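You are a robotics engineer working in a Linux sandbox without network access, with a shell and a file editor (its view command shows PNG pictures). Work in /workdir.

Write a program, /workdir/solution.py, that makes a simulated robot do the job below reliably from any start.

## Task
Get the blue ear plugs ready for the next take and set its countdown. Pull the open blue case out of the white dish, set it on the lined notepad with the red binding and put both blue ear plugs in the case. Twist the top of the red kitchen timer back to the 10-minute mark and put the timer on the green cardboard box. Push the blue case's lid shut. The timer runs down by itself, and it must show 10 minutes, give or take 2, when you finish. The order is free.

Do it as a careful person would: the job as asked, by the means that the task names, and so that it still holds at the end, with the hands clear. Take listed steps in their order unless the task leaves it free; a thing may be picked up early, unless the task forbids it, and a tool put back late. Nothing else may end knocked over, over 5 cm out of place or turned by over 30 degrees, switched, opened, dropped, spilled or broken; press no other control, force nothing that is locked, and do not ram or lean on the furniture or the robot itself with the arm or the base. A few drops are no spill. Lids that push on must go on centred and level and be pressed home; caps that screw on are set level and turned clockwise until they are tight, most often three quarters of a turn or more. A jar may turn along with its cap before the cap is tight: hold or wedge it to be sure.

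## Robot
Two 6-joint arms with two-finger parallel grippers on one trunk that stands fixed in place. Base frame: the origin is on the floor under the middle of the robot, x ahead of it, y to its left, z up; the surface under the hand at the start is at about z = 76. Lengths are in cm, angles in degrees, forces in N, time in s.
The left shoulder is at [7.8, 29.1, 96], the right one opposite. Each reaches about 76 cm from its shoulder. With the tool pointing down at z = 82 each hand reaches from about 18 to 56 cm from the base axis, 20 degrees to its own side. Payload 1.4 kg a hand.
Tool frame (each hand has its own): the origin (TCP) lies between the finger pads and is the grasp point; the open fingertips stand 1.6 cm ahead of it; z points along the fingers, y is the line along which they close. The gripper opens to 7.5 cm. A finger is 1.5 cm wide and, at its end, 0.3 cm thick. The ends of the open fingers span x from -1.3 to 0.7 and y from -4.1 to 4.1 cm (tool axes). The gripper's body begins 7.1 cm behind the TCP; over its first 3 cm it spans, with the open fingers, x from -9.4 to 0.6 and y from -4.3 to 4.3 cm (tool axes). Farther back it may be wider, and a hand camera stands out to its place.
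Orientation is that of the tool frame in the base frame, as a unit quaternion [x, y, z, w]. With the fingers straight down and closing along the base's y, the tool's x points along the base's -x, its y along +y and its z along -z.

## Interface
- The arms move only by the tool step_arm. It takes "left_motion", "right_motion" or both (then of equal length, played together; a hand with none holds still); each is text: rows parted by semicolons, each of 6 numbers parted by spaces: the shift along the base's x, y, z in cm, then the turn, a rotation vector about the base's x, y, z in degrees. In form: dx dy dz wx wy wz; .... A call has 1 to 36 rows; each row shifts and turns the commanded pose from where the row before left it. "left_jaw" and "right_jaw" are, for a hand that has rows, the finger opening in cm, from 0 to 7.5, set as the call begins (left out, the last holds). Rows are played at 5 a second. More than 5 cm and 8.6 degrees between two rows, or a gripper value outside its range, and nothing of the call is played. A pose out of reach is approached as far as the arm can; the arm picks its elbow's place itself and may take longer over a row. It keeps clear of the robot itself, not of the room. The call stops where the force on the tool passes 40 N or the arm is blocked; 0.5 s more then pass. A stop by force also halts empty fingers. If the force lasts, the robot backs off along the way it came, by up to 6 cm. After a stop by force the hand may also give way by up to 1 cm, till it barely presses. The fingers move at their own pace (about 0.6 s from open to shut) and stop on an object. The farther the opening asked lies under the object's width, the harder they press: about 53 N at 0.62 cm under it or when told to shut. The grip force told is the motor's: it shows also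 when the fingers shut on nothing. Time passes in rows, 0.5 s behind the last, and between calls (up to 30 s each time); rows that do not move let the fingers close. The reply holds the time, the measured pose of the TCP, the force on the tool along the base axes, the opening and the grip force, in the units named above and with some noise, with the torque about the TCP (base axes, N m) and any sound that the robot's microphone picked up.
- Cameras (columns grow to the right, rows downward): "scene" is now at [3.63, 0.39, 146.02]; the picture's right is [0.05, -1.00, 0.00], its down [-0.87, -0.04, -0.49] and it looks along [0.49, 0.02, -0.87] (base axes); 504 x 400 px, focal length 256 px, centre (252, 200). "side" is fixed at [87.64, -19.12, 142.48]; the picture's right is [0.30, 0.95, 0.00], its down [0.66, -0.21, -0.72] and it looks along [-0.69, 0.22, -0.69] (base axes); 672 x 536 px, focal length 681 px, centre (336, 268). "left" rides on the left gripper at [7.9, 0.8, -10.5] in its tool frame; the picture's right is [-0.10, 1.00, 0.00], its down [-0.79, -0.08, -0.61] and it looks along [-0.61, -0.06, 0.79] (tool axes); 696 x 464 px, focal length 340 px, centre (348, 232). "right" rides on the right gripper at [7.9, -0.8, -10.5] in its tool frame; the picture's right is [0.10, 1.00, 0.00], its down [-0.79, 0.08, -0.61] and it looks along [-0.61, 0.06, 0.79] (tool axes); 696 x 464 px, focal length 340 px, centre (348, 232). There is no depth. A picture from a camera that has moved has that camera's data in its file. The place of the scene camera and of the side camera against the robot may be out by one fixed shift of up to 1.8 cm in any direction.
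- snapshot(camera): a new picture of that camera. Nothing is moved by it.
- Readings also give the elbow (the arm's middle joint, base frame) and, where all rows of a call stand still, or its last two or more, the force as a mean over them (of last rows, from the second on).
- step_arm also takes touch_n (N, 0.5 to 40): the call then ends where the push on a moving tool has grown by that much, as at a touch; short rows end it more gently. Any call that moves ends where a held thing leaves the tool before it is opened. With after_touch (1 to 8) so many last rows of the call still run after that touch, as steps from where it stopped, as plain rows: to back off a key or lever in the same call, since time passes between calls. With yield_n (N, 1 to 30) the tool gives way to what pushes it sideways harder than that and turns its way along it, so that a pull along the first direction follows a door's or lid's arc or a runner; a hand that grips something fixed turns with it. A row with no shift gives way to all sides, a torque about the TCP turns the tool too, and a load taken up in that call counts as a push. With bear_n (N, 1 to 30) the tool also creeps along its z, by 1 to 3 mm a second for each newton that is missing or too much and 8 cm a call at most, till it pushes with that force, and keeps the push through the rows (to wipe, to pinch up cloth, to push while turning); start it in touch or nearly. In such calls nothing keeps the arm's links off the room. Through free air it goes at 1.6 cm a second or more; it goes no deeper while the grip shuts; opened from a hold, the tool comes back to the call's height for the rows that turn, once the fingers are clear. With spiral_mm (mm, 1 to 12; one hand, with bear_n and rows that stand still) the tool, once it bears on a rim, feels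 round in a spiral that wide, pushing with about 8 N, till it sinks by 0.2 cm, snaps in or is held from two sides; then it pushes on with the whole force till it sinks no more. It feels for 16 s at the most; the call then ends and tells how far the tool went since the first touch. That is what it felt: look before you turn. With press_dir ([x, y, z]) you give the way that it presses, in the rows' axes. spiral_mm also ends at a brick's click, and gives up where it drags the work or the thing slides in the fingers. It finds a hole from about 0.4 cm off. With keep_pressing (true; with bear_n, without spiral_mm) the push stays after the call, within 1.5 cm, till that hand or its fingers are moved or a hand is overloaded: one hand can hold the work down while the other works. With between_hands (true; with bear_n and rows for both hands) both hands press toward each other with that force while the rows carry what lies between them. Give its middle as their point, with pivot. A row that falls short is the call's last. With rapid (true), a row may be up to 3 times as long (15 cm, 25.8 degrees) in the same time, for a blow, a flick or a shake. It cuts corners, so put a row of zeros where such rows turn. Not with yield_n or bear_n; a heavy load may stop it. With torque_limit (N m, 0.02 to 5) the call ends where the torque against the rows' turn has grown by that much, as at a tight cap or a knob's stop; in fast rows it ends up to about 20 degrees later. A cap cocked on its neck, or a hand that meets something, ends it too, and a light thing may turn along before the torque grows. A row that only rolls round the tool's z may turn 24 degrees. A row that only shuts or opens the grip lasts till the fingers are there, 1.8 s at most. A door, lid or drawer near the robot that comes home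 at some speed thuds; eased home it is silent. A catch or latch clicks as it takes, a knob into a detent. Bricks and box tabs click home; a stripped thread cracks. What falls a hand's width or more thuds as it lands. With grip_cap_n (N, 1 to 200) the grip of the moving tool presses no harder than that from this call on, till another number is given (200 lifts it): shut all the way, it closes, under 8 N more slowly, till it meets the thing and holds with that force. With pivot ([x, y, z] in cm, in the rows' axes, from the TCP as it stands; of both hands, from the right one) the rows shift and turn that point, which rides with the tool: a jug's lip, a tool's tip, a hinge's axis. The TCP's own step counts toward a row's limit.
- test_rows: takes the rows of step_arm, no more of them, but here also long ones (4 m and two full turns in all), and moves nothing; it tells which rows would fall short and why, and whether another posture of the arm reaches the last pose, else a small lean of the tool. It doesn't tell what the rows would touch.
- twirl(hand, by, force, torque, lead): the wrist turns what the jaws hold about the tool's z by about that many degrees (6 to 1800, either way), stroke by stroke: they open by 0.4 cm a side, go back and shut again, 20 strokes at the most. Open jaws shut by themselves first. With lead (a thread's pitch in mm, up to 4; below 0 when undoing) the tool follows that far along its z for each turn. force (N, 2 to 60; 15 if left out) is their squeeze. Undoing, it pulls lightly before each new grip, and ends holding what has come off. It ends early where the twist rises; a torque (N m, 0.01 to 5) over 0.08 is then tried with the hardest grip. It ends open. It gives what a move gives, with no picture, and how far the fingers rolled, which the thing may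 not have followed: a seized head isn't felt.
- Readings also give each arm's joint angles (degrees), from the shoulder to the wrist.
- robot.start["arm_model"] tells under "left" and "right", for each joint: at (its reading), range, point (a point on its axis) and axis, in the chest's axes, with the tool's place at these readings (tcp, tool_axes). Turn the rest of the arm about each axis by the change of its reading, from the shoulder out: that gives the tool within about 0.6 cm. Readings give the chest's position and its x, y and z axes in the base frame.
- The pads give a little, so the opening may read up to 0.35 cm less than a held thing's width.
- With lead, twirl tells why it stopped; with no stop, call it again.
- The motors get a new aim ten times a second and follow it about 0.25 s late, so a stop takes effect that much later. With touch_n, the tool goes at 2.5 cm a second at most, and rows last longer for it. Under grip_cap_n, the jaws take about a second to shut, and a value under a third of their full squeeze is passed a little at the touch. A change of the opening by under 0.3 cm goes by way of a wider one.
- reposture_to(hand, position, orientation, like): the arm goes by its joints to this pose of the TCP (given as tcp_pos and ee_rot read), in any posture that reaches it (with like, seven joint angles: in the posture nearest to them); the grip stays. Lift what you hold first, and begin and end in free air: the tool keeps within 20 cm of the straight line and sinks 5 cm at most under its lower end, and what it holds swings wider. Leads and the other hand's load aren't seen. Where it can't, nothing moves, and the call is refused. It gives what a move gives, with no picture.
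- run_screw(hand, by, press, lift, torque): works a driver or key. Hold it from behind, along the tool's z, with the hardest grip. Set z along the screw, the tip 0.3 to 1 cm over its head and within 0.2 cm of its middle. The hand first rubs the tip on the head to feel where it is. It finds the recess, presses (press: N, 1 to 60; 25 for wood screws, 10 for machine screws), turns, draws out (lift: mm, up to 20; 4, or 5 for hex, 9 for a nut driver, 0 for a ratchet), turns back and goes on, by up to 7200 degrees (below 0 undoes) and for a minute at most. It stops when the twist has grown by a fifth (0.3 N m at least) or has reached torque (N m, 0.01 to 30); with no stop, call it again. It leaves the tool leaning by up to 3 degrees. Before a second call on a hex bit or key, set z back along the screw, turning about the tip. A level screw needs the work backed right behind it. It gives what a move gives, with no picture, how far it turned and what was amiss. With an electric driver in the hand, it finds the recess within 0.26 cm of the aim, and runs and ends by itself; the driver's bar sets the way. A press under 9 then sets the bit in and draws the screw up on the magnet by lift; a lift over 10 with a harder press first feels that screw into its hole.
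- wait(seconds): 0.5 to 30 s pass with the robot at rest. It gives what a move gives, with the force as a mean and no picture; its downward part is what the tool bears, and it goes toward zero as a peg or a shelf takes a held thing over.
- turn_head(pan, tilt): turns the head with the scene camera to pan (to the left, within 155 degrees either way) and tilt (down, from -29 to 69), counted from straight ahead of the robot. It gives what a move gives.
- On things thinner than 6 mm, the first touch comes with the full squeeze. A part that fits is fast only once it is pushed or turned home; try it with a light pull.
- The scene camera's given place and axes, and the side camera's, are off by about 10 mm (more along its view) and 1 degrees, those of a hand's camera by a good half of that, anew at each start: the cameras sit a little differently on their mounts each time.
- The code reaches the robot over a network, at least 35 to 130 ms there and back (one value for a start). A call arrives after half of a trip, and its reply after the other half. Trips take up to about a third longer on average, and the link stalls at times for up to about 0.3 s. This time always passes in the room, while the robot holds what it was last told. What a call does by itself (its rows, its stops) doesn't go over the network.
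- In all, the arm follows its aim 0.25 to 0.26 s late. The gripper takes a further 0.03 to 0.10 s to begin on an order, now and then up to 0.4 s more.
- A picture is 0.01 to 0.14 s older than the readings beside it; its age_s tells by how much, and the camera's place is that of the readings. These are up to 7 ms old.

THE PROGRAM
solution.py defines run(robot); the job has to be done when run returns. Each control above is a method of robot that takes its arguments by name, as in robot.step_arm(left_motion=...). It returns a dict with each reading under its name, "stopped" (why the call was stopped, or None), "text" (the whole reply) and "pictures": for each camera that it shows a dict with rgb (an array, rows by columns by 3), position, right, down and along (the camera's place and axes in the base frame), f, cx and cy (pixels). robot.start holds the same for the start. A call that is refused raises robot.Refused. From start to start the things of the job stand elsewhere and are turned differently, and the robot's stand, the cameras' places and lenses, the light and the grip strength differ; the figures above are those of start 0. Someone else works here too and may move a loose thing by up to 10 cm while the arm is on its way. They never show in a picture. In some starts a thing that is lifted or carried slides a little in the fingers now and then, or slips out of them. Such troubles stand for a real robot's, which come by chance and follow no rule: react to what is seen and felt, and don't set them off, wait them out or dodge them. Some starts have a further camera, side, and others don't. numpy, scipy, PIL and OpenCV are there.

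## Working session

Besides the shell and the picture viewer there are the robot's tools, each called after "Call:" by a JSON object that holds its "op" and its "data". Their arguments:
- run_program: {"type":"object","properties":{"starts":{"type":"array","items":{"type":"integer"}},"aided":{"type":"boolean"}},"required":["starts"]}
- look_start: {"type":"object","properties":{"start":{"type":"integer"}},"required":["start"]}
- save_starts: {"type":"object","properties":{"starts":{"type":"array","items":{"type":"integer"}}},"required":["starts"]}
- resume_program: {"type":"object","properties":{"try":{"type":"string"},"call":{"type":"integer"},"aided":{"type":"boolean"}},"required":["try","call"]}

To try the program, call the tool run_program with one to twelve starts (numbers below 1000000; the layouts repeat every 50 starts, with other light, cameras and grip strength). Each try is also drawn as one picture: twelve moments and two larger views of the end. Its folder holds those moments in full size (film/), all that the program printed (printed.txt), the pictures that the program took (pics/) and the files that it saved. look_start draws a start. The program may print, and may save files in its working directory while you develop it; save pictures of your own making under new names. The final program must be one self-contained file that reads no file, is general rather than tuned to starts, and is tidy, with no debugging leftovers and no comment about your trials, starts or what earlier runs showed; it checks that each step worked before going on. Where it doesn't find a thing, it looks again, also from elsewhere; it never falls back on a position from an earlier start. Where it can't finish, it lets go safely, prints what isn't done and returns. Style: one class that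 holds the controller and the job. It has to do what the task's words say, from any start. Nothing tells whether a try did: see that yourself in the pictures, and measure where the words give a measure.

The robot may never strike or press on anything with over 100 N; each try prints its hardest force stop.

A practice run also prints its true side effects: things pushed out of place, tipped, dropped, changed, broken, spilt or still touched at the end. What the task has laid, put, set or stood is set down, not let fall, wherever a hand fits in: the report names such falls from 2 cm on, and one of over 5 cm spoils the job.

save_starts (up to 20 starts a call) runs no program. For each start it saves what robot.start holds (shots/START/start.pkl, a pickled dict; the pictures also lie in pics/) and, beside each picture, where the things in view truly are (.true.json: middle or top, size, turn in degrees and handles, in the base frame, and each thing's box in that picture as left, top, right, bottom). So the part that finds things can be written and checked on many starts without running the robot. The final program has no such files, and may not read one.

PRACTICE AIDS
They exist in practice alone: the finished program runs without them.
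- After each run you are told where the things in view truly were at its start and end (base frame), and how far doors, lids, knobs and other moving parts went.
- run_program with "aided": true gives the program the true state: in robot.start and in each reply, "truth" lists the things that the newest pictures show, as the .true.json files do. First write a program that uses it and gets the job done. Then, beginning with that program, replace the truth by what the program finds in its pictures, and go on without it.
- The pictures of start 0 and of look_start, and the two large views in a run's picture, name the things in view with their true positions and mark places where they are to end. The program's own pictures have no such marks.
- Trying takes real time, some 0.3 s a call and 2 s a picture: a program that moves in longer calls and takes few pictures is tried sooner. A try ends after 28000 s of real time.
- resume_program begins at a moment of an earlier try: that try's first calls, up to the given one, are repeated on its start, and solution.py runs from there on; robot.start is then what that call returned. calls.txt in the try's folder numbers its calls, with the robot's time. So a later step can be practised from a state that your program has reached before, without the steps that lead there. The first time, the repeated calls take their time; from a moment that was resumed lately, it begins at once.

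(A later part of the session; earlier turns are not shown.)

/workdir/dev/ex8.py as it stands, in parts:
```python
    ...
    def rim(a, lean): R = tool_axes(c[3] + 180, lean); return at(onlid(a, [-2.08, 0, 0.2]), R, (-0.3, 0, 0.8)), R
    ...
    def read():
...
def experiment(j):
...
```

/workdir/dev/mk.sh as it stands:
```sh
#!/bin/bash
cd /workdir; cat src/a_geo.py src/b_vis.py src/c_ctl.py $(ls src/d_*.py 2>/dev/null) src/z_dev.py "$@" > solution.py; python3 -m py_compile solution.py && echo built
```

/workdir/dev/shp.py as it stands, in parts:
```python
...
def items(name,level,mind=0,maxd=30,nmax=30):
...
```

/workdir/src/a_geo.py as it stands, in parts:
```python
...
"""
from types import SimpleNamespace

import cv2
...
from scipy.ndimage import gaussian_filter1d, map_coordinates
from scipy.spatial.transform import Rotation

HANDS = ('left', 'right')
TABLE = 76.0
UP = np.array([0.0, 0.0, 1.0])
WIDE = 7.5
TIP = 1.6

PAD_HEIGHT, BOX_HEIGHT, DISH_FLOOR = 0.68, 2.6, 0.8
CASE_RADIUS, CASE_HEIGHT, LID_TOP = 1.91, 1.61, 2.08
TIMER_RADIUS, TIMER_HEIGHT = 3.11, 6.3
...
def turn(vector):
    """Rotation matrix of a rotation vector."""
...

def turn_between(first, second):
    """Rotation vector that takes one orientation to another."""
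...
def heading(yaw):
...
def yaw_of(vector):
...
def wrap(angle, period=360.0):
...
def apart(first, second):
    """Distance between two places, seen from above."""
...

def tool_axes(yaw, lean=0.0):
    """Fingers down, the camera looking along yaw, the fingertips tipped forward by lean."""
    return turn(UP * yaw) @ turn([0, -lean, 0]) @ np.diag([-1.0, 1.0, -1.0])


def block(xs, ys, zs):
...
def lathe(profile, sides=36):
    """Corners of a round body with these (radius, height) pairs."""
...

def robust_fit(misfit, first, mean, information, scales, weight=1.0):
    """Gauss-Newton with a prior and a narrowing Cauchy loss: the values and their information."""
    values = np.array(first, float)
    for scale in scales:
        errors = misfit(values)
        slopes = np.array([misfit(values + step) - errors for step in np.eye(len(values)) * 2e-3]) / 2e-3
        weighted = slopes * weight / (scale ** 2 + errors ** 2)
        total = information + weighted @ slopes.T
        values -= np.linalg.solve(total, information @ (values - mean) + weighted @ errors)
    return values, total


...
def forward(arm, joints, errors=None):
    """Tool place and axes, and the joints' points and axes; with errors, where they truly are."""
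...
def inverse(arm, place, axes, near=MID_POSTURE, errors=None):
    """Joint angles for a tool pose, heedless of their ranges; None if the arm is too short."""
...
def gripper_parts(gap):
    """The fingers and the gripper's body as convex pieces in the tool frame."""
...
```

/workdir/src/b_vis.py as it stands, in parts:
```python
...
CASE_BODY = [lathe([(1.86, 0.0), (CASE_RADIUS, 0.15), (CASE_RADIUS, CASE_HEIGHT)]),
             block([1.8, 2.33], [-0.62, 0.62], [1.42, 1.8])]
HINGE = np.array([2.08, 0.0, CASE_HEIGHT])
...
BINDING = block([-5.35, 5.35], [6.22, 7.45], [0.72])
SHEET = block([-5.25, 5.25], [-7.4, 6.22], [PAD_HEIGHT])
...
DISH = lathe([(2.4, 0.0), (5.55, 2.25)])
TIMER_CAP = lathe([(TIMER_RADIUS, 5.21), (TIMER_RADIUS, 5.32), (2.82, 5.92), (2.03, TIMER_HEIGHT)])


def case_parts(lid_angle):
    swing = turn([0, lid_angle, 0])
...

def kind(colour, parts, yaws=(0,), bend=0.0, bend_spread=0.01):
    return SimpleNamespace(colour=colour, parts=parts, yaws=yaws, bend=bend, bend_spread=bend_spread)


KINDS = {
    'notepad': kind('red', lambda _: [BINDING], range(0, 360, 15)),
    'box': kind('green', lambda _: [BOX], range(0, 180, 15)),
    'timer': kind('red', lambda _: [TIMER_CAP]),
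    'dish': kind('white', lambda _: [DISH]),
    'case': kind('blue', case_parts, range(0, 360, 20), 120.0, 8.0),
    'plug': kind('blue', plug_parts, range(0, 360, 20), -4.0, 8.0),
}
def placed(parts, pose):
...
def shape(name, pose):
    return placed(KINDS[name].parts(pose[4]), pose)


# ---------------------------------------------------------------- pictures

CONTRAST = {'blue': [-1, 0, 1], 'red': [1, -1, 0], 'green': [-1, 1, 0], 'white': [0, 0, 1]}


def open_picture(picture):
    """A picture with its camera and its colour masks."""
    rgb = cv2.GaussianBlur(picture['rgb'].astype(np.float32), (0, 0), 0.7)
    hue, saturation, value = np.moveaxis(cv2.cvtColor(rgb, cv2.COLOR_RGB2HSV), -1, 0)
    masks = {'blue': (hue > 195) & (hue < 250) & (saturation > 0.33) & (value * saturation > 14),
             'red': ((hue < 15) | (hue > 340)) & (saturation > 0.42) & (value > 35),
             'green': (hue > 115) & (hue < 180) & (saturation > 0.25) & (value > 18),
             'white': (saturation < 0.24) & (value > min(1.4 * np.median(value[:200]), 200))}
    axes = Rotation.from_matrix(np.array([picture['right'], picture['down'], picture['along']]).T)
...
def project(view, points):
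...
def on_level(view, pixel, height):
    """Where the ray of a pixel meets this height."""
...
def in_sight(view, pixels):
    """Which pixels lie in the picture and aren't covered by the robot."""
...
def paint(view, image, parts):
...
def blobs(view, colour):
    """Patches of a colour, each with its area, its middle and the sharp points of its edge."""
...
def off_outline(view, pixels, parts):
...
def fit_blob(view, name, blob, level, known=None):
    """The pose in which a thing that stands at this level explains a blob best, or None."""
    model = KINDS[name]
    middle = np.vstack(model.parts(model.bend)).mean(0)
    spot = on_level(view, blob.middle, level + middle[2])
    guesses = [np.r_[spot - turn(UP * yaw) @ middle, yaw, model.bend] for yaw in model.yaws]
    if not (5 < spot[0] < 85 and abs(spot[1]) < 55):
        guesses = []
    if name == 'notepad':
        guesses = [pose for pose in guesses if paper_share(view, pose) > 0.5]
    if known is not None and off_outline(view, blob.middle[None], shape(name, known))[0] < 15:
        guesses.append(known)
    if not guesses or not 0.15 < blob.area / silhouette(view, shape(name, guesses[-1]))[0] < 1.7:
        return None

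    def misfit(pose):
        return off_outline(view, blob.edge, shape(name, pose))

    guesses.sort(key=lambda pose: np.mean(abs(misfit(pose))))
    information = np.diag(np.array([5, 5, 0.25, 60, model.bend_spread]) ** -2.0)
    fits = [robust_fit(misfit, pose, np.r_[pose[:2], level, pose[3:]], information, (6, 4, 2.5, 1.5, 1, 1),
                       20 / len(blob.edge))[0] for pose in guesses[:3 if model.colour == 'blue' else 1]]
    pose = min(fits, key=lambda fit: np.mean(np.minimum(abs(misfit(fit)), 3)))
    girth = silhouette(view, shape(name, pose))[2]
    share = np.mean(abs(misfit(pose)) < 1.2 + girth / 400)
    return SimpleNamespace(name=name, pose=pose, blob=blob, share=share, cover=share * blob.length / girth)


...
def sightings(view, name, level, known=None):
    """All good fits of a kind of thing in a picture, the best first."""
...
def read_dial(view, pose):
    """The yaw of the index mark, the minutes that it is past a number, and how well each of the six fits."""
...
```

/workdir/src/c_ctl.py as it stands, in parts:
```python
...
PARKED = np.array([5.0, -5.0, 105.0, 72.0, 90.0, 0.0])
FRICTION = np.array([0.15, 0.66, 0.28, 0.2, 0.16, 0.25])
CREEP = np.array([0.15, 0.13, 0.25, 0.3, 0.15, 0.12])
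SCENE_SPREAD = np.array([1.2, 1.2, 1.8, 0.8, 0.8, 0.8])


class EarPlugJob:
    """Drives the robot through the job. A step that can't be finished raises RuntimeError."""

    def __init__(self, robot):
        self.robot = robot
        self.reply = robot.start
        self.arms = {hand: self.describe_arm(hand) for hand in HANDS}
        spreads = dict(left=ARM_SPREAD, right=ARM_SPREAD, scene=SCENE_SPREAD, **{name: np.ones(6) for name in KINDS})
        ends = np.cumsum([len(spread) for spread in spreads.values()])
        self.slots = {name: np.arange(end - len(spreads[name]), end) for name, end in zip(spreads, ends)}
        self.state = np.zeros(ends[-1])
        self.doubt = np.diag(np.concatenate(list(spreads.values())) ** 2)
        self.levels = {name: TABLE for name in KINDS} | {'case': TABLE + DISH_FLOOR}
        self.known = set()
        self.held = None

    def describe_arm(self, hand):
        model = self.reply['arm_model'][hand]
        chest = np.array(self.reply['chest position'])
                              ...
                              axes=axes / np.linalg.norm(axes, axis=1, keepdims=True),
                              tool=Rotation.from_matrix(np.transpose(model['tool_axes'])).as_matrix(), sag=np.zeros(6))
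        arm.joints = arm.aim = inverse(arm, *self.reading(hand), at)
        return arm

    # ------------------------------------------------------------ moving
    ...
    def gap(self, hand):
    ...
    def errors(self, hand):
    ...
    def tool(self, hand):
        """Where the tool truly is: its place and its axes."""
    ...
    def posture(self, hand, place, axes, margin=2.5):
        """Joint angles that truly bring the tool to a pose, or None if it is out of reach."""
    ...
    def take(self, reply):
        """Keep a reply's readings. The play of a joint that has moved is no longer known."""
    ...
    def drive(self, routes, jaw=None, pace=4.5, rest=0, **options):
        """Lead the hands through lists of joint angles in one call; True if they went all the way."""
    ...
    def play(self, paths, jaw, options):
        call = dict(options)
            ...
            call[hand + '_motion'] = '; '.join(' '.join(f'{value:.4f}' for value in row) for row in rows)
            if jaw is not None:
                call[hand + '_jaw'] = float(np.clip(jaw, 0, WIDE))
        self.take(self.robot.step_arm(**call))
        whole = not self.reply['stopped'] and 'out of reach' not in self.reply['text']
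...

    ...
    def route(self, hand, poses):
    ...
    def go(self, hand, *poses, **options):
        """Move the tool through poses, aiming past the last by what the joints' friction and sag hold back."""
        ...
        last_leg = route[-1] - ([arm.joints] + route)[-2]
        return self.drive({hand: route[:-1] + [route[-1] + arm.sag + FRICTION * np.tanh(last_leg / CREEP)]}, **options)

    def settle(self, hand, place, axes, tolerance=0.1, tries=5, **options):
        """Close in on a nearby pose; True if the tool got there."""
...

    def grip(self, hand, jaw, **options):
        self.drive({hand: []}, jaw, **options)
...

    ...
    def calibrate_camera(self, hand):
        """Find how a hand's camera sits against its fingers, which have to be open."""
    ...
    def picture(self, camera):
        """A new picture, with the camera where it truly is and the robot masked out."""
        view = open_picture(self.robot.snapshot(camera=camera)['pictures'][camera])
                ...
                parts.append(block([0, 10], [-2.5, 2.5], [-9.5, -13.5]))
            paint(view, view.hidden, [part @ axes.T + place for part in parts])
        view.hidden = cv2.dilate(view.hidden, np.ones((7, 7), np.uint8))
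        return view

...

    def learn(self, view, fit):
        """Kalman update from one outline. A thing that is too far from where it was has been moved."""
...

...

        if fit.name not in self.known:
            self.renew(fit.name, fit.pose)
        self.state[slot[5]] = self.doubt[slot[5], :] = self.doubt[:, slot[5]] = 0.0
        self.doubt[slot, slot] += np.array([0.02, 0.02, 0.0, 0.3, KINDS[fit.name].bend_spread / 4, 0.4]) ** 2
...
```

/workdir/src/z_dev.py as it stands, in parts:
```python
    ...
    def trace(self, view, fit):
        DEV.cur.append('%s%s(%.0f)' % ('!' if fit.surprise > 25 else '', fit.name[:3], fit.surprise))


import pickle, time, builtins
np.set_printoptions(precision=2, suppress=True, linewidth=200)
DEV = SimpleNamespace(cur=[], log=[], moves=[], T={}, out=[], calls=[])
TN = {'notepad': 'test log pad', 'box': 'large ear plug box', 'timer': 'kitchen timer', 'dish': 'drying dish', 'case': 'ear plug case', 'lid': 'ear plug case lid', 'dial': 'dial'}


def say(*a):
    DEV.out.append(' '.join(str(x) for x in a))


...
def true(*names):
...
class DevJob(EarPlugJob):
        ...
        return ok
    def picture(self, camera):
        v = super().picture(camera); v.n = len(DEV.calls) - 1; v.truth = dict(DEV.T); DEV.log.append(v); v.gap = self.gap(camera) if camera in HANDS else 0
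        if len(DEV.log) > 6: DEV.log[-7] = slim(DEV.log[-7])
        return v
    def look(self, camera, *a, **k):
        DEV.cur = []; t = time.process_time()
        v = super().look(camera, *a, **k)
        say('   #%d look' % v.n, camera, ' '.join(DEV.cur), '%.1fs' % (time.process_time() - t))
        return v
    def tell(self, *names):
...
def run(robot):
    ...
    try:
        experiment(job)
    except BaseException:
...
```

View /workdir/dev/m.png

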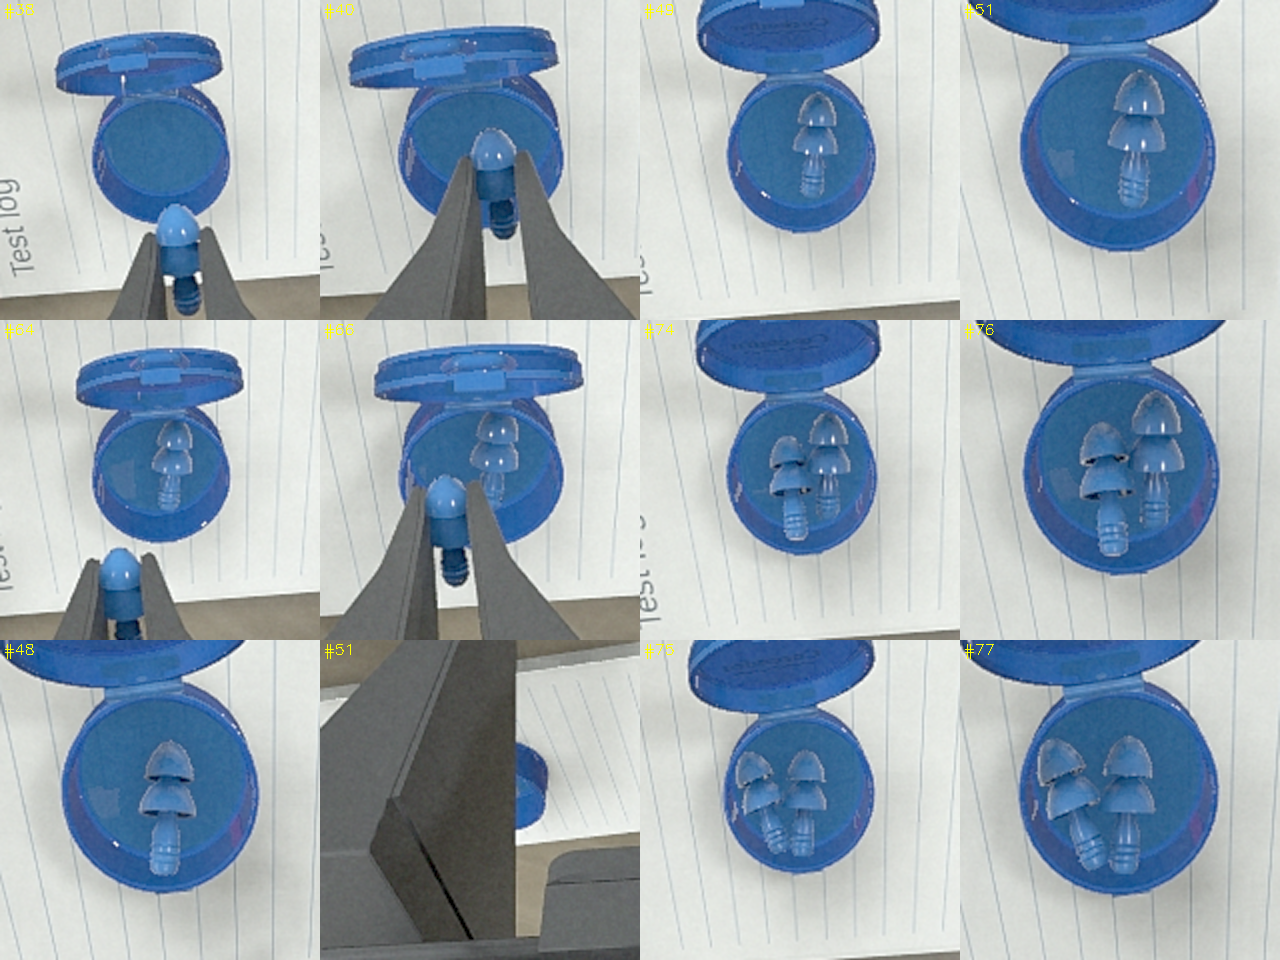

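```bash
cd /workdir && cp -r src src_old && python3 - <<'E'
import re
s=open('src/a_geo.py').read()
s=s.replace('''from types import SimpleNamespace
''','''from collections import Counter
from itertools import product
from types import SimpleNamespace
''').replace('''from scipy.spatial.transform''','''from scipy.spatial import ConvexHull
from scipy.spatial.transform''')
s=s.replace('''def tool_axes(yaw, lean=0.0):
    """Fingers down, the camera looking along yaw, the fingertips tipped forward by lean."""
    return turn(UP * yaw) @ turn([0, -lean, 0]) @ np.diag([-1.0, 1.0, -1.0])
''','''def tool_axes(yaw, lean=0.0, roll=0.0):
    """Fingers down, the camera looking along yaw, the fingertips tipped forward by lean and sideways by roll."""
    return turn(UP * yaw) @ turn([roll, 0, 0]) @ turn([0, -lean, 0]) @ np.diag([-1.0, 1.0, -1.0])


def tool_at(spot, axes, point=FINGERTIP):
    """The tool pose that puts a point of the tool on a spot."""
    return spot - axes @ point, axes


def raised(pose, height):
    return pose[0] + height * UP, pose[1]


def hover(pose, height):
    """A tool pose drawn back to this height, half upward and half along the fingers."""
    way = UP - pose[1][:, 2]
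    return pose[0] + way * height / way[2], pose[1]
''')
s=s.replace('''TIP = 1.6
''','''TIP = 1.6
FINGERTIP = np.array([-0.16, 0.0, TIP])
''')
s=s.replace('''def robust_fit(''','''def solid(corners):
    """The planes that bound a convex body."""
    return np.unique(ConvexHull(corners).equations.round(4), axis=0)


def clearance(planes, points):
    return (points @ planes[:, :3].T + planes[:, 3]).max(1).min()


def cheapest(options, cost, surcharge, limit=np.inf):
    """The option with the least cost plus surcharge, and that sum. Surcharges are reckoned only where needed."""
    best = None
    for option in sorted(options, key=lambda option: cost(*option)):
        if cost(*option) >= limit:
            break
        total = cost(*option) + surcharge(*option)
        if total < limit:
            best, limit = option, total
    return best, limit


def robust_fit(''')
s=s.rstrip('\n')+'''


def gripper_points(gap):
    """Points all over the fingers, the gripper's body and its camera."""
    blends = [np.linspace([1, 0], [0, 1], count) for count in (6, 4, 2)]
    filled = [np.einsum('ia,jb,kc,abcd->ijkd', *blends, part.reshape(2, 2, 2, 3)).reshape(-1, 3)
              for part in gripper_parts(gap)]
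    return np.vstack(filled + [lathe([(1.4, 2.6), (2.7, 1.3), (3.0, -0.5)], 10) + [7.9, 0.0, -10.5]])


'''
open('src/a_geo.py','w').write(s)

s=open('src/b_vis.py').read()
s=s.replace('''(2.03, TIMER_HEIGHT)])
''','''(2.03, TIMER_HEIGHT)])
TIMER_BODY = lathe([(TIMER_RADIUS, height) for height in (0.0, 2.0, 4.0, TIMER_HEIGHT)], 20)
PLATFORM = block([-15, 16.6], [-45, 45], [70, 84])
''')
s=s.replace('''def kind(colour, parts, yaws=(0,), bend=0.0, bend_spread=0.01):
    return SimpleNamespace(colour=colour, parts=parts, yaws=yaws, bend=bend, bend_spread=bend_spread)
''','''def kind(colour, parts, yaws=(0,), bends=(0.0,), bend_spread=0.01, bulk=None):
    """A kind of thing: parts are those that show its colour, bulk is all that takes up room."""
    return SimpleNamespace(colour=colour, parts=parts, yaws=yaws, bends=bends, bend_spread=bend_spread, bulk=bulk)
''')
s=s.replace('''range(0, 360, 15)),
    'box\'''','''range(0, 360, 15), bulk=[np.vstack([BINDING, SHEET, SHEET - UP])]),
    'box\'''').replace("lambda _: [TIMER_CAP]),","lambda _: [TIMER_CAP], bulk=[TIMER_BODY]),")
s=s.replace("120.0, 8.0),","range(120, -1, -15), 8.0),").replace("-4.0, 8.0),","(-4.0,), 8.0),")
s=s.replace('''    return placed(KINDS[name].parts(pose[4]), pose)
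''','''    return placed(KINDS[name].parts(pose[4]), pose)


def bulk(name, pose):
    return placed(KINDS[name].bulk, pose) if KINDS[name].bulk else shape(name, pose)


def within(pose, spot):
    """A spot in the frame of a thing."""
    return (spot[:3] - pose[:3]) @ turn(UP * pose[3])


def on_lid(case, angle, point):
    """Where a point of the shut lid is when the lid stands at this angle."""
    return placed([HINGE + turn([0, angle, 0]) @ (point - HINGE)], case)[0]
''')
s=s.replace('''    middle = np.vstack(model.parts(model.bend)).mean(0)
''','''    bend = model.bends[0] if known is None else known[4]
    middle = np.vstack(model.parts(bend)).mean(0)
''').replace("middle, yaw, model.bend]","middle, yaw, bend]")
s=s.replace('''        guesses.append(known)
''','''        guesses += [np.r_[known[:4], other] for other in model.bends if abs(other - bend) > 8] + [known]
''')
open('src/b_vis.py','w').write(s)

s=open('src/c_ctl.py').read()
s=s.replace('''        self.held = None
''','''        self.fresh = set()
        self.load = None
        self.loose_plugs = []
        self.packed = 0
        self.latched = False
        self.ringing_time = self.mark = None
        self.dial_read = False
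''')
s=s.replace('''        return self.drive({hand: route[:-1] + [route[-1] + arm.sag + FRICTION * np.tanh(last_leg / CREEP)]}, **options)
''','''        if not self.drive({hand: route[:-1] + [route[-1] + arm.sag + FRICTION * np.tanh(last_leg / CREEP)]}, **options):
            raise RuntimeError(f"the {hand} hand was stopped: {self.reply['stopped'] or 'out of reach'}")
''')
a=s.index('    def settle'); b=s.index('    def grip')
s=s[:a]+'''    def settle(self, hand, pose, tolerance=0.12, tries=4):
        """Close in on a nearby pose."""
        arm, (place, axes) = self.arms[hand], pose
        for _ in range(tries):
            self.go(hand, (place, axes), pace=1.0)
            now, now_axes = self.tool(hand)
            say('      settle', now - place)  #DEV
            if np.linalg.norm(now - place) > 1.0:
                raise RuntimeError(f'something is in the way of the {hand} hand')
            arm.sag = np.clip(arm.sag + 0.2 * (self.posture(hand, place, axes) - arm.joints), -0.6, 0.6)
            if (abs(now - place) < tolerance).all():
                break
            axes = turn(0.3 * turn_between(now_axes, axes)) @ now_axes

'''+s[b:]
s=s.replace('''            if jaw is not None:
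                call[hand + '_jaw'] = float(np.clip(jaw, 0, WIDE))
''','''            if jaw not in (None, self.arms[hand].jaw):
                call[hand + '_jaw'] = self.arms[hand].jaw = float(jaw)
''').replace('''        arm.joints = arm.aim = inverse(arm, *self.reading(hand), at)
''','''        arm.joints = arm.aim = inverse(arm, *self.reading(hand), at)
        arm.sag, arm.jaw = np.zeros(6), None
''').replace(".as_matrix(), sag=np.zeros(6))",".as_matrix())")
s=s.replace('''            paint(view, view.hidden, [part @ axes.T + place for part in parts])
''','''            if self.load and self.load.hand == hand and not show_load:
                parts += self.load.parts
            paint(view, view.hidden, [part @ axes.T + place for part in parts])
        if camera in HANDS and view.place[0] < 16.5:
            paint(view, view.hidden, [block([view.place[0], 17], view.place[1] + np.array([-12, 12]), [83])])
''').replace("def picture(self, camera):","def picture(self, camera, show_load=False):").replace("and the robot masked out","and the robot with its load masked out")
a=s.index('    def look('); b=s.index('    def learn')
s=s[:a]+'''    def look(self, camera, needed=None):
        """Take a picture and learn from the things in it, of which one may be needed."""
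        view = self.picture(camera)
        view.found = {}
        for name in ('notepad', 'box', 'timer', 'dish', 'case'):
            if not (self.load and self.load.name == name):
                fits = sightings(view, name, self.levels[name], self.pose(name) if name in self.known else None)
                if fits:
                    view.found[name] = fits[0]
                    self.learn(view, fits[0])
        self.fresh.update(view.found)
        self.note_plugs(view)
        if needed and needed not in view.found:
            raise RuntimeError(f'the {needed} is not to be seen where it was')
        return view

    def note_plugs(self, view):
        """Add the loose plugs in a picture to those seen before."""
        view.plugs = []
        for blob in blobs(view, 'blue'):
            if 'case' in self.known and off_outline(view, blob.middle[None], shape('case', self.pose('case')))[0] < 2:
                continue
            level = self.ground(on_level(view, blob.middle, TABLE + 1))
            fit = fit_blob(view, 'plug', blob, level) if blob.length > 6 else None
            if fit and fit.share > 0.62 and fit.cover > 0.35:
                view.plugs.append(fit.pose)
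        self.loose_plugs = view.plugs + [old for old in self.loose_plugs
                                         if all(apart(old, new) > 2.5 for new in view.plugs)]

    def ground(self, spot):
        """The height of what lies under a spot."""
        for name, half, height in (('box', (3, 4.5), BOX_HEIGHT), ('notepad', (5.3, 7.4), PAD_HEIGHT),
                                   ('dish', (3.5, 3.5), DISH_FLOOR)):
            if name in self.known and (abs(within(self.pose(name), spot)[:2]) < half).all():
                return TABLE + height
        return TABLE

    def renew(self, name, pose, height_spread=0.05):
        """Forget where a thing was and start again from this pose."""
        slot = self.slots[name]
        self.state[slot] = np.r_[pose[:2], self.levels[name], pose[3:], 0.0]
        self.doubt[slot, :] = self.doubt[:, slot] = 0.0
        self.doubt[slot, slot] = np.array([5, 5, height_spread, 60, 3 * KINDS[name].bend_spread, 0.4]) ** 2
        self.known.add(name)

'''+s[b:]
s=s.replace('''                break
            self.renew(fit.name, fit.pose)''','''                break
            self.renew(fit.name, fit.pose, 0.5)''')
open('src/c_ctl.py','w').write(s)
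E
cat > src/d_job.py <<'E'
    # ------------------------------------------------------------ planning

    def bearing(self, hand, spot):
        return yaw_of(spot[:3] - self.arms[hand].points[0])

    def solids(self, *spared):
        """All that the hands have to keep clear of."""
        names = self.known - set(spared) - {self.load and self.load.name}
        return ([solid(part) for name in names for part in bulk(name, self.pose(name))] +
                [solid(np.vstack(shape('plug', plug))) for plug in self.loose_plugs])

    def risk(self, hand, poses, points, solids, margin=0.7):
        """A cost for coming near things with these points of the tool: 100 at a touch, endless out of reach."""
        gaps = []
        for place, axes in poses:
            joints = self.posture(hand, place, axes, margin=4.0)
            if joints is None:
                return np.inf
            told, told_axes = forward(self.arms[hand], joints)[:2]
            gaps.append([clearance(planes, points @ axes.T + place) for planes in solids] +
                        [clearance(PLATFORM, points @ told_axes.T + told)])
        return 100 * (np.maximum(1 - np.min(gaps, axis=0) / margin, 0) ** 2).sum()

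    def choose(self, what, options, cost, surcharge):
        option, total = cheapest(options, cost, surcharge, 250)
        say('   choose', what, option, '%.0f' % total)  #DEV
        if option is None:
            raise RuntimeError(f'there is no way to {what}')
        return option

    def travel(self, hand, goal, jaw=None):
        """Take the hand to a pose on the lowest way that keeps clear of everything."""
        other = HANDS[hand == 'left']
        if abs(self.arms[other].joints - PARKED).max() > 8:
            self.park(other)
        self.cross(hand, goal, jaw)

    def park(self, hand):
        self.cross(hand, forward(self.arms[hand], PARKED, self.errors(hand))[:2])

    def cross(self, hand, goal, jaw=None):
        arm, start, solids = self.arms[hand], self.tool(hand), self.solids()
        last = self.route(hand, [goal])[0]
        count = int(max(np.linalg.norm(goal[0] - start[0]) / 2.8, abs(last - arm.joints).max() / 14)) + 1
        shares = np.arange(1, count) / count
        turns = [forward(arm, arm.joints + share * (last - arm.joints), self.errors(hand))[1] for share in shares]
        aside = heading(yaw_of(goal[0] - start[0]) + 90)
        points = np.vstack([gripper_points(gap) for gap in {self.gap(hand), jaw} - {None}] +
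                           (self.load.parts if self.load else []))

        def way(lift, swerve):
            floor = min(start[0][2], goal[0][2]) + lift
            up, over = (hover(pose, max(floor - pose[0][2], 0)) for pose in (start, goal))
            middle = [(up[0] + share * (over[0] - up[0]) + swerve * np.sin(np.pi * share) * aside, axes)
                      for share, axes in zip(shares, turns)]
            return [up] * 2 * int(floor > start[0][2]) + middle + [over] * 2 * int(floor > goal[0][2])

        option = self.choose('get there', product((0, 1, 2, 3, 4.5, 6, 8, 11), (0, 4, -4, 8, -8)),
                             lambda lift, swerve: 3 * lift + abs(swerve),
                             lambda *option: self.risk(hand, way(*option), points, solids, 1.2) if count > 1 else 0)
        self.go(hand, *way(*option), goal, jaw=jaw, pace=3.2)

    # ------------------------------------------------------------ finding and handling

    def lookouts(self):
        """Look from one place after another."""
        yield self.look('scene')
        for (x, y, yaw, lean), (hand, side) in product(LOOKOUTS, zip(HANDS, (1, -1))):
            self.travel(hand, (np.array([x, side * y, TABLE + 16]), tool_axes(side * yaw, lean)), WIDE)
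            self.look('scene')
            yield self.look(hand)

    def find(self, *names):
        if not self.fresh.issuperset(names) and not any(self.fresh.issuperset(names) for _ in self.lookouts()):
            raise RuntimeError(f"the {' and the '.join(set(names) - self.fresh)} cannot be found")

    def approach(self, hand, name, grasp, heights, jaw):
        """Bring the open fingers around a thing by stages, aiming anew from a picture at each."""
        planned = self.pose(name)
        for height in heights:
            if height == heights[0]:
                self.travel(hand, hover(grasp(), height), jaw)
            else:
                self.settle(hand, hover(grasp(), height), 0.15 + height / 10)
            self.look(hand, name)
            if apart(self.pose(name), planned) > (2.5 if height else 0.5):
                raise RuntimeError(f'the {name} is no longer where it was')
            planned = self.pose(name)

    def pick_up(self, hand, name, pose, force, widths, height):
        """Close the fingers on a thing and lift it."""
        jaw = self.gap(hand)
        if not widths[0] < self.grip(hand, 0, grip_cap_n=force) < widths[1]:
            self.grip(hand, jaw)
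            raise RuntimeError(f'the fingers missed the {name}')
        place, axes = self.tool(hand)
        offset = (pose[:3] - place) @ axes
        self.load = SimpleNamespace(hand=hand, name=name, pose=pose, axes=axes, offset=offset, widths=widths, jaw=jaw,
                                    parts=[(part - place) @ axes for part in bulk(name, pose)])
        self.go(hand, raised((place, axes), height), pace=1.5)
        self.check_load()

    def holds(self):
        return self.load.widths[0] < self.gap(self.load.hand) < self.load.widths[1]

    def check_load(self):
        if not self.holds():
            raise RuntimeError(f'the {self.load.name} has slipped from the fingers')

    def set_down(self, spot, axes):
        """Lower the load until it rests on a spot, let go and draw back."""
        load, hand = self.load, self.load.hand
        pose = tool_at(spot, axes, load.offset)
        self.settle(hand, raised(pose, 0.8), 0.3)
        self.check_load()
        self.go(hand, raised(pose, -0.4), pace=0.6)
        self.go(hand, self.tool(hand), jaw=load.jaw, rest=2)
        self.load, self.levels[load.name] = None, spot[2]
        if load.name != 'plug':
            self.renew(load.name, np.r_[spot, load.pose[3] + turn_between(load.axes, axes)[2], load.pose[4]], 0.15)
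        self.go(hand, hover(self.tool(hand), 6), pace=2)

    def recover(self):
        """After a setback: put back what is held, draw the hands away and look afresh."""
        try:
            if self.load and self.holds():
                spot, axes = self.load.pose[:3], self.load.axes
                self.travel(self.load.hand, raised(tool_at(spot, axes, self.load.offset), 2.5))
                self.set_down(spot, axes)
        except RuntimeError as trouble:
            print('Setback:', trouble)
        for hand, arm in self.arms.items():
            if self.load and self.load.hand == hand and self.holds():
                self.grip(hand, self.load.jaw)
            if self.tool(hand)[0][2] < TABLE + 16:
                above = [self.posture(hand, *hover(self.tool(hand), height)) for height in (3, 6, 9)]
                self.drive({hand: [joints for joints in above if joints is not None] + [PARKED]}, pace=2.5)
        self.load = None
        self.fresh.clear()
        self.look('scene')

    # ------------------------------------------------------------ the case

    def case_on_notepad(self):
        return (self.known >= {'case', 'notepad'} and
                (abs(within(self.pose('notepad'), self.pose('case'))[:2]) < (3.5, 5.0)).all())

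    def move_case(self):
        """Stand the case on the notepad, with its hinge toward the arm."""
        self.find('case', 'notepad')
        case, points = self.pose('case'), gripper_points(2 * CASE_RADIUS)
        others = self.solids('case', 'dish', 'notepad')
        lid = [solid(part) for part in shape('case', case)[len(CASE_BODY):]]

        def grasp(skew, lean):
            return tool_at(self.pose('case')[:3] + 0.6 * UP, tool_axes(self.pose('case')[3] + 180 + skew, lean), UP * TIP)

        def spot(across, along):
            return placed([np.array([across, along, PAD_HEIGHT])], self.pose('notepad'))[0]

        def stand(across, along, twist):
            yaw = self.bearing(hand, spot(across, along)) + skew + twist
            return tool_at(spot(across, along) + 0.6 * UP, tool_axes(yaw, lean), UP * TIP)

        def unhandy(across, along, twist):
            reach = apart(spot(across, along), self.arms[hand].points[0])
            return np.hypot(across, along) + abs(twist) / 4 + 2 * max(reach - 43, 30 - spot(across, along)[0], 0)

        def stages(pose):
            return [pose, raised(pose, 3), hover(pose, 7)]

        hand, skew, lean = self.choose(
            'grasp the case', product(HANDS, range(-180, 180, 15), range(0, 50, 5)),
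            lambda hand, skew, lean: abs(skew) / 3 + abs(lean - 10),
            lambda hand, skew, lean: self.risk(hand, stages(grasp(skew, lean - 3)), points, others + lid))
        across, along, twist = self.choose(
            'set the case down', product((-2, 0, 2), (-2.5, 0, 2.5), range(-60, 61, 15)), unhandy,
            lambda *option: self.risk(hand, stages(stand(*option)), points, others))
        self.approach(hand, 'case', lambda: grasp(skew, lean), (7, 2, 0), 5.4)
        self.pick_up(hand, 'case', self.pose('case'), 15, (3.3, 4.1), 2.6)
        for _ in range(3):
            aimed = spot(across, along)
            self.travel(hand, raised(stand(across, along, twist), 2))
            if 'notepad' not in self.look(hand).found:
                self.look('scene')
            if apart(aimed, spot(across, along)) < 1:
                break
        self.set_down(spot(across, along), stand(across, along, twist)[1])
        self.look(hand, 'case')

    # ------------------------------------------------------------ the plugs

    def see_plug(self, hand, plug):
        """Look closely at a plug: its pose, or None if it is gone."""
        self.loose_plugs = [other for other in self.loose_plugs if apart(other, plug) > 3]
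        view = self.look(hand)
        near = [other for other in view.plugs if apart(other, plug) < 3]
        if near:
            plug = min(near, key=lambda other: apart(other, plug))
            self.loose_plugs = [other for other in self.loose_plugs if other is not plug]
            say('      plug', plug)  #DEV
            return plug
        return None if in_sight(view, project(view, plug[:3] + 0.6 * UP)[None])[0] else plug

    def find_plug(self):
        """The pose of a loose plug, as seen from close by."""
        lookouts = self.lookouts()
        while self.loose_plugs or any(self.loose_plugs for _ in lookouts):
            guess = self.loose_plugs.pop(0)

            def viewpoint(hand, lean):
                return hover(tool_at(guess[:3], tool_axes(self.bearing(hand, guess), lean)), 9)

            hand, lean = self.choose(
                'look at a plug', product(HANDS, range(0, 50, 8)),
                lambda hand, lean: lean + apart(self.pose('case'), self.arms[hand].points[0]),
                lambda hand, lean: self.risk(hand, [viewpoint(hand, lean)], gripper_points(WIDE), []))
            self.travel(hand, viewpoint(hand, lean), WIDE)
            plug = self.see_plug(hand, guess)
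            if plug is not None:
                return plug
        raise RuntimeError('no loose plug is to be seen')

    def plug_grasp(self, plug, skew, lean, roll):
        """The fingers around a plug's flanges, their lowest corner just off the ground."""
        axes = tool_axes(plug[3] + skew, lean, roll)
        spot = plug[:3] + 0.1 * heading(plug[3])
        place = tool_at(spot, axes, FINGERTIP + [lean / 100, 0, -0.4])[0]
        place[2] = plug[2] + 0.12 - (gripper_points(PLUG_JAW) @ axes[2]).min()
        return place, axes

    def plug_berth(self, side, skew, lean, roll, middle=FINGERTIP - 0.4 * UP):
        """The tool pose that holds a plug, whose middle is at this point of the tool, in one half of the case."""
        yaw = self.pose('case')[3] + 180 + skew
        spot = self.pose('case')[:3] + side * heading(yaw + 90) + PAR['z'] * UP
        return tool_at(spot, tool_axes(yaw, lean, roll), middle)

    def plan_plug(self, plug):
        """The hand, and how it is to be turned at the plug and at the case, so that the plug stays level."""
        solids, berths = self.solids(), {}
        around = self.solids('case', 'notepad') + [solid(p) for p in shape('case', self.pose('case'))[len(CASE_BODY):]]

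        def berth_risk(hand, *turned):
            poses = [raised(self.plug_berth(side, *turned), up) for side, up in ((0.5, 0), (-0.5, 0), (0, 4.5))]
            return self.risk(hand, poses, gripper_points(1.5), around)

        def pair_risk(hand, skew, lean, roll):
            if (hand, lean) not in berths:
                berths[hand, lean] = cheapest(
                    product(range(-90, 91, 15), (lean - 8, lean, lean + 8), (-16, -8, 0, 8, 16)),
                    lambda skew, other, roll: abs(skew) / 5 + 1.5 * abs(other - lean) + abs(roll),
                    lambda *turned: berth_risk(hand, *turned))
            pose = self.plug_grasp(plug, skew, lean, roll)
            return berths[hand, lean][1] + self.risk(hand, [pose, hover(pose, 5)], gripper_points(PLUG_JAW), solids)

        hand, *turned = self.choose(
            'take a plug to the case',
            product(HANDS, (0, 180, 20, -20, 160, -160), range(-16, 41, 8), (-14, -7, 0, 7, 14)),
            lambda hand, skew, lean, roll: (1.5 * abs(wrap(skew, 180)) + abs(lean) + 2 * abs(roll) +
                                            apart(self.tool(hand)[0], plug) / 20 +
                                            abs(wrap(plug[3] + skew - self.bearing(hand, plug))) / 40), pair_risk)
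        return hand, turned, berths[hand, turned[1]][0]

    def pack_plug(self):
        """Lay one plug in the case."""
        self.find('case')
        plug = self.find_plug()
        hand, at_plug, at_case = self.plan_plug(plug)
        say('   berth', at_case)  #DEV
        for height in (4.5, 2.0):
            if height > 4:
                self.travel(hand, hover(self.plug_grasp(plug, *at_plug), height), PLUG_JAW)
            else:
                self.settle(hand, hover(self.plug_grasp(plug, *at_plug), height), 0.35)
            plug = self.see_plug(hand, plug)
            if plug is None:
                raise RuntimeError('the plug is no longer where it was')
        self.settle(hand, self.plug_grasp(plug, *at_plug), np.array([0.2, 0.2, 0.1]))
        self.picture(hand); true('plugs')  #DEV
        self.pick_up(hand, 'plug', plug, 9, (0.3, 1.4), 2.5)
        middle = (self.load.offset + 0.56 * UP @ self.load.axes) * [1, 0, 1]
        self.picture(hand, True); say('      middle', middle)  #DEV
        side = PAR['side'] * (-1) ** self.packed
        self.approach(hand, 'case', lambda: self.plug_berth(side, *at_case, middle), (4.5, 1.3), None)
        self.check_load()
        self.settle(hand, raised(self.plug_berth(side, *at_case, middle), 0.7), np.array([0.1, 0.1, 0.25]))
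        self.settle(hand, self.plug_berth(side, *at_case, middle), 0.15, 2)
        self.dev_release(hand, side, at_case, middle)  #DEV
        self.grip(hand, PAR['open'])
        self.load = None
        true('plugs', 'case')  #DEV
        self.go(hand, raised(self.tool(hand), 1.5), hover(self.tool(hand), 5), pace=1.5)
        self.packed += 1
        self.inspect_case(hand)

    def inspect_case(self, hand):
        case = self.pose('case')

        def viewpoint(skew, lean):
            axes = tool_axes(case[3] + 180 + skew, lean)
            return tool_at(case[:3], axes, np.array([3.5, 0, 9.0]))

        option = self.choose('look into the case', product(range(-90, 91, 30), range(0, 50, 8)),
                             lambda skew, lean: abs(skew) / 5 + lean,
                             lambda *option: self.risk(hand, [viewpoint(*option)], gripper_points(5.4), self.solids()))
        self.travel(hand, viewpoint(*option), 5.4)
        view = self.look(hand, 'case')
        view.tag = 'inspect'; true('plugs', 'case')  #DEV
        self.packed = min(self.packed, 2 - len(view.plugs))

    # ------------------------------------------------------------ the lid

    def swing_lid(self):
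        """Tip the lid forward by its rim. The hinge is so stiff that a push from behind would only slide the case."""
        self.find('case')
        solids, points = self.solids('case', 'notepad'), gripper_points(5.4)
        needed = self.pose('case')[4] - 35

        def on_rim(skew, lean, swung=0.0):
            case = self.pose('case')
            spot = on_lid(case, case[4] - swung, 1.8 * UP) - swung / 400 * UP
            return tool_at(spot, tool_axes(case[3] + 180 + skew, lean - swung), np.array([-0.3, 0, 0.8]))

        def stroke_risk(hand, skew, lean, swing):
            ends = [on_rim(skew, lean), on_rim(skew, lean, swing + 2)]
            return self.risk(hand, ends + [hover(pose, 4.5) for pose in ends], points, solids)

        hand, skew, lean, swing = self.choose(
            'swing the lid', product(HANDS, (0, 180), range(-10, 46, 5), needed * np.array([1, 0.87, 0.55, 0.4, 0.25])),
            lambda hand, skew, lean, swing: needed - swing + skew / 20 + abs(lean - swing / 2 - 5) / 4, stroke_risk)
        self.approach(hand, 'case', lambda: on_rim(skew, lean), (4, 0), 5.4)
        if self.grip(hand, 0, grip_cap_n=15) > 3.3:
            self.go(hand, *[on_rim(skew, lean, swung) for swung in np.linspace(0, swing, int(swing / 6) + 2)[1:]])
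            self.renew('case', self.pose('case') - [0, 0, 0, 0, swing], 0.15)
        true('case', 'lid')  #DEV
        self.grip(hand, 5.4)
        self.go(hand, hover(self.tool(hand), 4), pace=2)
        self.look(hand, 'case')
        self.tell('case'); true('case', 'lid', 'plugs')  #DEV

    def press_lid(self):
        """Push the lid down with the shut fingers until its catch clicks."""
        self.find('case')
        solids, points = self.solids('case', 'notepad'), gripper_points(0)

        def touch(skew, lean, share=1.0):
            case = self.pose('case')
            return tool_at(on_lid(case, share * max(case[4], 0), np.array([-0.8, 0, LID_TOP])),
                           tool_axes(case[3] + 180 + skew, lean))

        hand, skew, lean = self.choose(
            'press the lid', product(HANDS, range(-180, 180, 30), range(0, 40, 5)),
            lambda hand, skew, lean: abs(skew) / 5 + abs(lean - 10) + apart(self.tool(hand)[0], self.pose('case')) / 5,
            lambda hand, *turned: self.risk(hand, [touch(*turned, 0), hover(touch(*turned), 4)], points, solids))
        self.approach(hand, 'case', lambda: touch(skew, lean), (3,), None)
        self.grip(hand, 0, grip_cap_n=20)
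        self.go(hand, *[touch(skew, lean, share) for share in np.linspace(1, 0, 5)],
                raised(touch(skew, lean, 0), -1.5), pace=0.6, rest=1)
        clicked = 'click' in str(self.reply.get('heard'))
        self.renew('case', self.pose('case') * [1, 1, 1, 1, 0], 0.15)
        self.go(hand, hover(touch(skew, lean), 3.5), pace=1.5)
        self.grip(hand, WIDE)
        self.look(hand, 'case')
        self.tell('case'); true('case', 'lid', 'plugs')  #DEV
        self.latched = self.pose('case')[4] < (8 if clicked else 1.5)

    # ------------------------------------------------------------ the timer

    def minutes(self):
        return (self.ringing_time - self.reply['time']) / 60

    def timer_on_box(self):
        return (self.known >= {'timer', 'box'} and
                (abs(within(self.pose('box'), self.pose('timer'))[:2]) < (1.4, 2.4)).all())

    def timer_grasp(self, yaw, lean, height):
        return tool_at(self.pose('timer')[:3] + height * UP, tool_axes(yaw, lean), UP * TIP)

    def note_dial(self, view):
        """Learn from a close picture of the timer when it will ring."""
        reading = read_dial(view, view.found['timer'].pose)
        say('      dial', vars(reading)); true('timer', 'dial')  #DEV
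        if reading.mark is not None:
            self.mark = reading.mark
        if reading.past is None:
            return
        second, best = np.sort(reading.tens)[-2:]
        if best > 0.7 and best - second > 0.18:
            minutes = reading.past + 10 * reading.tens.argmax()
        elif self.ringing_time is not None:
            minutes = self.minutes() + wrap(reading.past - self.minutes(), 10)
        else:
            return
        self.ringing_time, self.dial_read = self.reply['time'] + 60 * minutes, True

    def read_timer(self):
        """Look at the timer from one side after another until its scale can be read at the mark."""
        self.find('timer')
        solids, points, tried = self.solids(), gripper_points(WIDE), []
        while not self.dial_read:
            if len(tried) > 5:
                raise RuntimeError('the timer cannot be read')

            def cost(hand, yaw, lean):
                facing = abs(wrap(yaw if self.mark is None else yaw + 180 - self.mark)) / (8 if self.mark is None else 2)
                return (facing + abs(lean - 25) + apart(self.pose('timer'), self.arms[hand].points[0]) +
                        sum(max(60 - abs(wrap(yaw - other)), 0) for other in tried))

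            hand, yaw, lean = self.choose(
                'look at the timer', product(HANDS, range(-180, 180, 15), (15, 25, 35)), cost,
                lambda hand, yaw, lean: self.risk(hand, [self.timer_grasp(yaw, lean, 8)], points, solids))
            tried.append(yaw)
            self.approach(hand, 'timer', lambda: self.timer_grasp(yaw, lean, 4), (4, 0.5), WIDE)
            self.note_dial(self.look(hand, 'timer'))
            self.go(hand, hover(self.timer_grasp(yaw, lean, 4), 4), pace=2)

    def twist_timer(self):
        """Turn the top to the 10-minute mark, bearing down so that the base stays put."""
        self.find('timer')
        solids, points = self.solids('timer'), gripper_points(WIDE)
        twist = np.clip(6 * (self.minutes() - 10.45), -60, 60)

        def stroke(yaw, lean, height):
            return [self.timer_grasp(yaw + share * twist, lean, height) for share in np.linspace(-0.5, 0.5, 9)]

        hand, yaw, lean = self.choose(
            'twist the timer', product(HANDS, range(-90, 91, 15), range(0, 46, 3)),
            lambda hand, yaw, lean: abs(yaw) / 8 + 2 * lean + apart(self.tool(hand)[0], self.pose('timer')) / 5,
            lambda hand, yaw, lean: self.risk(hand, stroke(yaw, lean, 4)[::8] + stroke(yaw, lean, 8)[::8], points, solids))
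        self.approach(hand, 'timer', lambda: stroke(yaw, lean, 4)[0], (3.8, 0), WIDE)
        if self.grip(hand, 0, grip_cap_n=35) > 5.6:
            self.dial_read, self.ringing_time = False, self.ringing_time - 7 * twist
            self.go(hand, *stroke(yaw, lean, 1.5)[:1] * 2, *stroke(yaw, lean, 1.5), pace=1)
            self.go(hand, self.tool(hand))
        self.grip(hand, WIDE)
        self.renew('timer', self.pose('timer'), 0.15)
        self.note_dial(self.look(hand, 'timer'))
        self.go(hand, hover(self.tool(hand), 4), pace=2)

    def move_timer(self):
        """Stand the timer on the middle of the box, holding it by its base and its top together."""
        self.find('timer', 'box')
        solids, points = self.solids('timer'), gripper_points(WIDE)

        def stand(yaw, lean):
            return tool_at(self.pose('box')[:3] + (BOX_HEIGHT + 2.4) * UP, tool_axes(yaw, lean), UP * TIP)

        def stand_risk(hand, yaw, lean):
            return self.risk(hand, [raised(stand(yaw, lean - 2), 2), hover(stand(yaw, lean - 2), 6), stand(yaw, lean)],
                             points, solids)

        def grasp_risk(yaw):
            pose = self.timer_grasp(yaw, lean, 2.4)
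            return self.risk(hand, [pose, raised(pose, 4), hover(pose, 6)], points, solids)

        hand, last_yaw, lean = self.choose(
            'reach the box', product(HANDS, range(-60, 61, 10), range(10, 56, 4)),
            lambda hand, yaw, lean: lean + abs(yaw - self.bearing(hand, self.pose('box'))) / 5, stand_risk)
        yaw, = self.choose('grasp the timer', product(range(-90, 91, 10)), lambda yaw: abs(yaw - last_yaw / 2) / 5, grasp_risk)
        self.approach(hand, 'box', lambda: stand(last_yaw, lean), (6,), WIDE)
        self.approach(hand, 'timer', lambda: self.timer_grasp(yaw, lean, 2.4), (5.5, 0), WIDE)
        self.pick_up(hand, 'timer', self.pose('timer'), 30, (5.6, 6.6), 1.5)
        for _ in range(3):
            aimed = self.pose('box')
            self.travel(hand, raised(stand(last_yaw, lean), 1.6))
            if 'box' not in self.look(hand).found:
                self.look('scene')
            if apart(aimed, self.pose('box')) < 1:
                break
        self.set_down(self.pose('box')[:3] + BOX_HEIGHT * UP, stand(last_yaw, lean)[1])
        self.note_dial(self.look(hand, 'timer'))

    # ------------------------------------------------------------ the job

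    def to_do(self):
        """The steps that are still open, each with what is amiss."""
        timer_set = self.dial_read and abs(self.minutes() - 10.2) < (1.5 if self.timer_on_box() else 0.7)
        steps = [(self.move_case, 'the case is not on the notepad', not self.case_on_notepad()),
                 (self.pack_plug, 'the plugs are not both in the case, which is left open', self.packed < 2),
                 (self.swing_lid if self.pose('case')[4] > 52 else self.press_lid, 'the lid is not shut',
                  self.packed == 2 and not self.latched),
                 (self.twist_timer if self.dial_read else self.read_timer, 'the timer is not set', not timer_set),
                 (self.move_timer, 'the timer is not on the box', not self.timer_on_box())]
        return {step: amiss for step, amiss, is_open in steps if is_open}

    def survey(self):
        for camera in ('scene',) + HANDS:
            self.look(camera)

    def run(self):
        self.take(self.robot.turn_head(pan=0, tilt=58))
        self.drive({hand: [PARKED] for hand in HANDS}, WIDE, rest=1)
        for hand in HANDS:
            self.calibrate_camera(hand)
        self.survey()
        tries = Counter()
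        while steps := [step for step in self.to_do() if tries[step] < MOST_TRIES]:
            tries[steps[0]] += 1
            say('STEP', steps[0].__name__)  #DEV
            try:
                steps[0]()
                if not self.to_do():
                    for hand in HANDS:
                        self.park(hand)
                    self.survey()
            except (RuntimeError, self.robot.Refused) as trouble:
                print('Setback:', trouble)
                self.recover()
        print('Not done: ' + '; '.join(self.to_do().values()) if self.to_do() else
              f'Done; the timer shows {self.minutes():.1f} minutes.')

E
python3 - <<'E'
s=open('/workdir/src/c_ctl.py').read()
s=s.replace('''SCENE_SPREAD = np.array([1.2, 1.2, 1.8, 0.8, 0.8, 0.8])
''','''SCENE_SPREAD = np.array([1.2, 1.2, 1.8, 0.8, 0.8, 0.8])
# Where the left hand searches from (x, y, yaw, lean); the right one mirrors it.
LOOKOUTS = [(24, 16, -30, 0), (24, 22, 25, 0), (38, 14, -15, 10), (24, 16, -85, 0)]
PLUG_JAW = 2.6
MOST_TRIES = 7
''')
open('/workdir/src/c_ctl.py','w').write(s)
s=open('/workdir/src/b_vis.py').read()
s=s.replace("PLATFORM = block([-15, 16.6], [-45, 45], [70, 84])","PLATFORM = solid(block([-15, 16.6], [-45, 45], [70, 84]))")
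open('/workdir/src/b_vis.py','w').write(s)
s=open('/workdir/src/z_dev.py').read()
s=s.replace('''        DEV.cur.append('%s%s(%.0f)' % ('!' if fit.surprise > 25 else '', fit.name[:3], fit.surprise))
''','''        DEV.cur.append('%s%s(%.0f)' % ('!' if fit.surprise > 25 else '', fit.name[:3], fit.surprise))

    def dev_release(self, hand, side, at_case, middle):
        v = self.picture(hand); v.tag = 'release'
        place, axes = self.tool(hand); S = turn(UP * (self.pose('case')[3] + 180 + at_case[0]))
        est = (place + axes @ middle - self.pose('case')[:3]) @ S
        if 'plugs' in DEV.T:
            c = np.array(DEV.T[TN['case']]['centre']) - 0.8 * UP
            t = min(DEV.T['plugs'], key=lambda t: apart(t['centre'], c))
            say('      RELEASE side', side, 'est', est, 'true', (t['centre'] - c) @ S, 'yaw', round(wrap(t['yaw'] - yaw_of(S[:, 0]))), 'tilt', t.get('tilt'))
        true('plugs', 'case')
''')
s=s.replace('''    def picture(self, camera):
        v = super().picture(camera);''','''    def picture(self, camera, *a):
        v = super().picture(camera, *a); v.tool = self.tool(camera) if camera in HANDS else None; v.load = self.load; v.est = {n: self.pose(n) for n in self.known};''')
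s=s.replace("say('   #%d look' % v.n, camera, ' '.join(DEV.cur),","v.est = {n: self.pose(n) for n in self.known}; say('   #%d look' % v.n, camera, ' '.join(DEV.cur), 'plugs', [p[:2].round(1) for p in v.plugs],")
s=s.replace("experiment(job)","job.run()").replace('''def say(*a):''','''PAR = dict(z=1.8, side=0.5, open=1.3)


def print(*a):
    say('PRINT', *a); builtins.print(*a)


def say(*a):''')
open('/workdir/src/z_dev.py','w').write(s)
E
dev/mk.sh
```

```text
built
```

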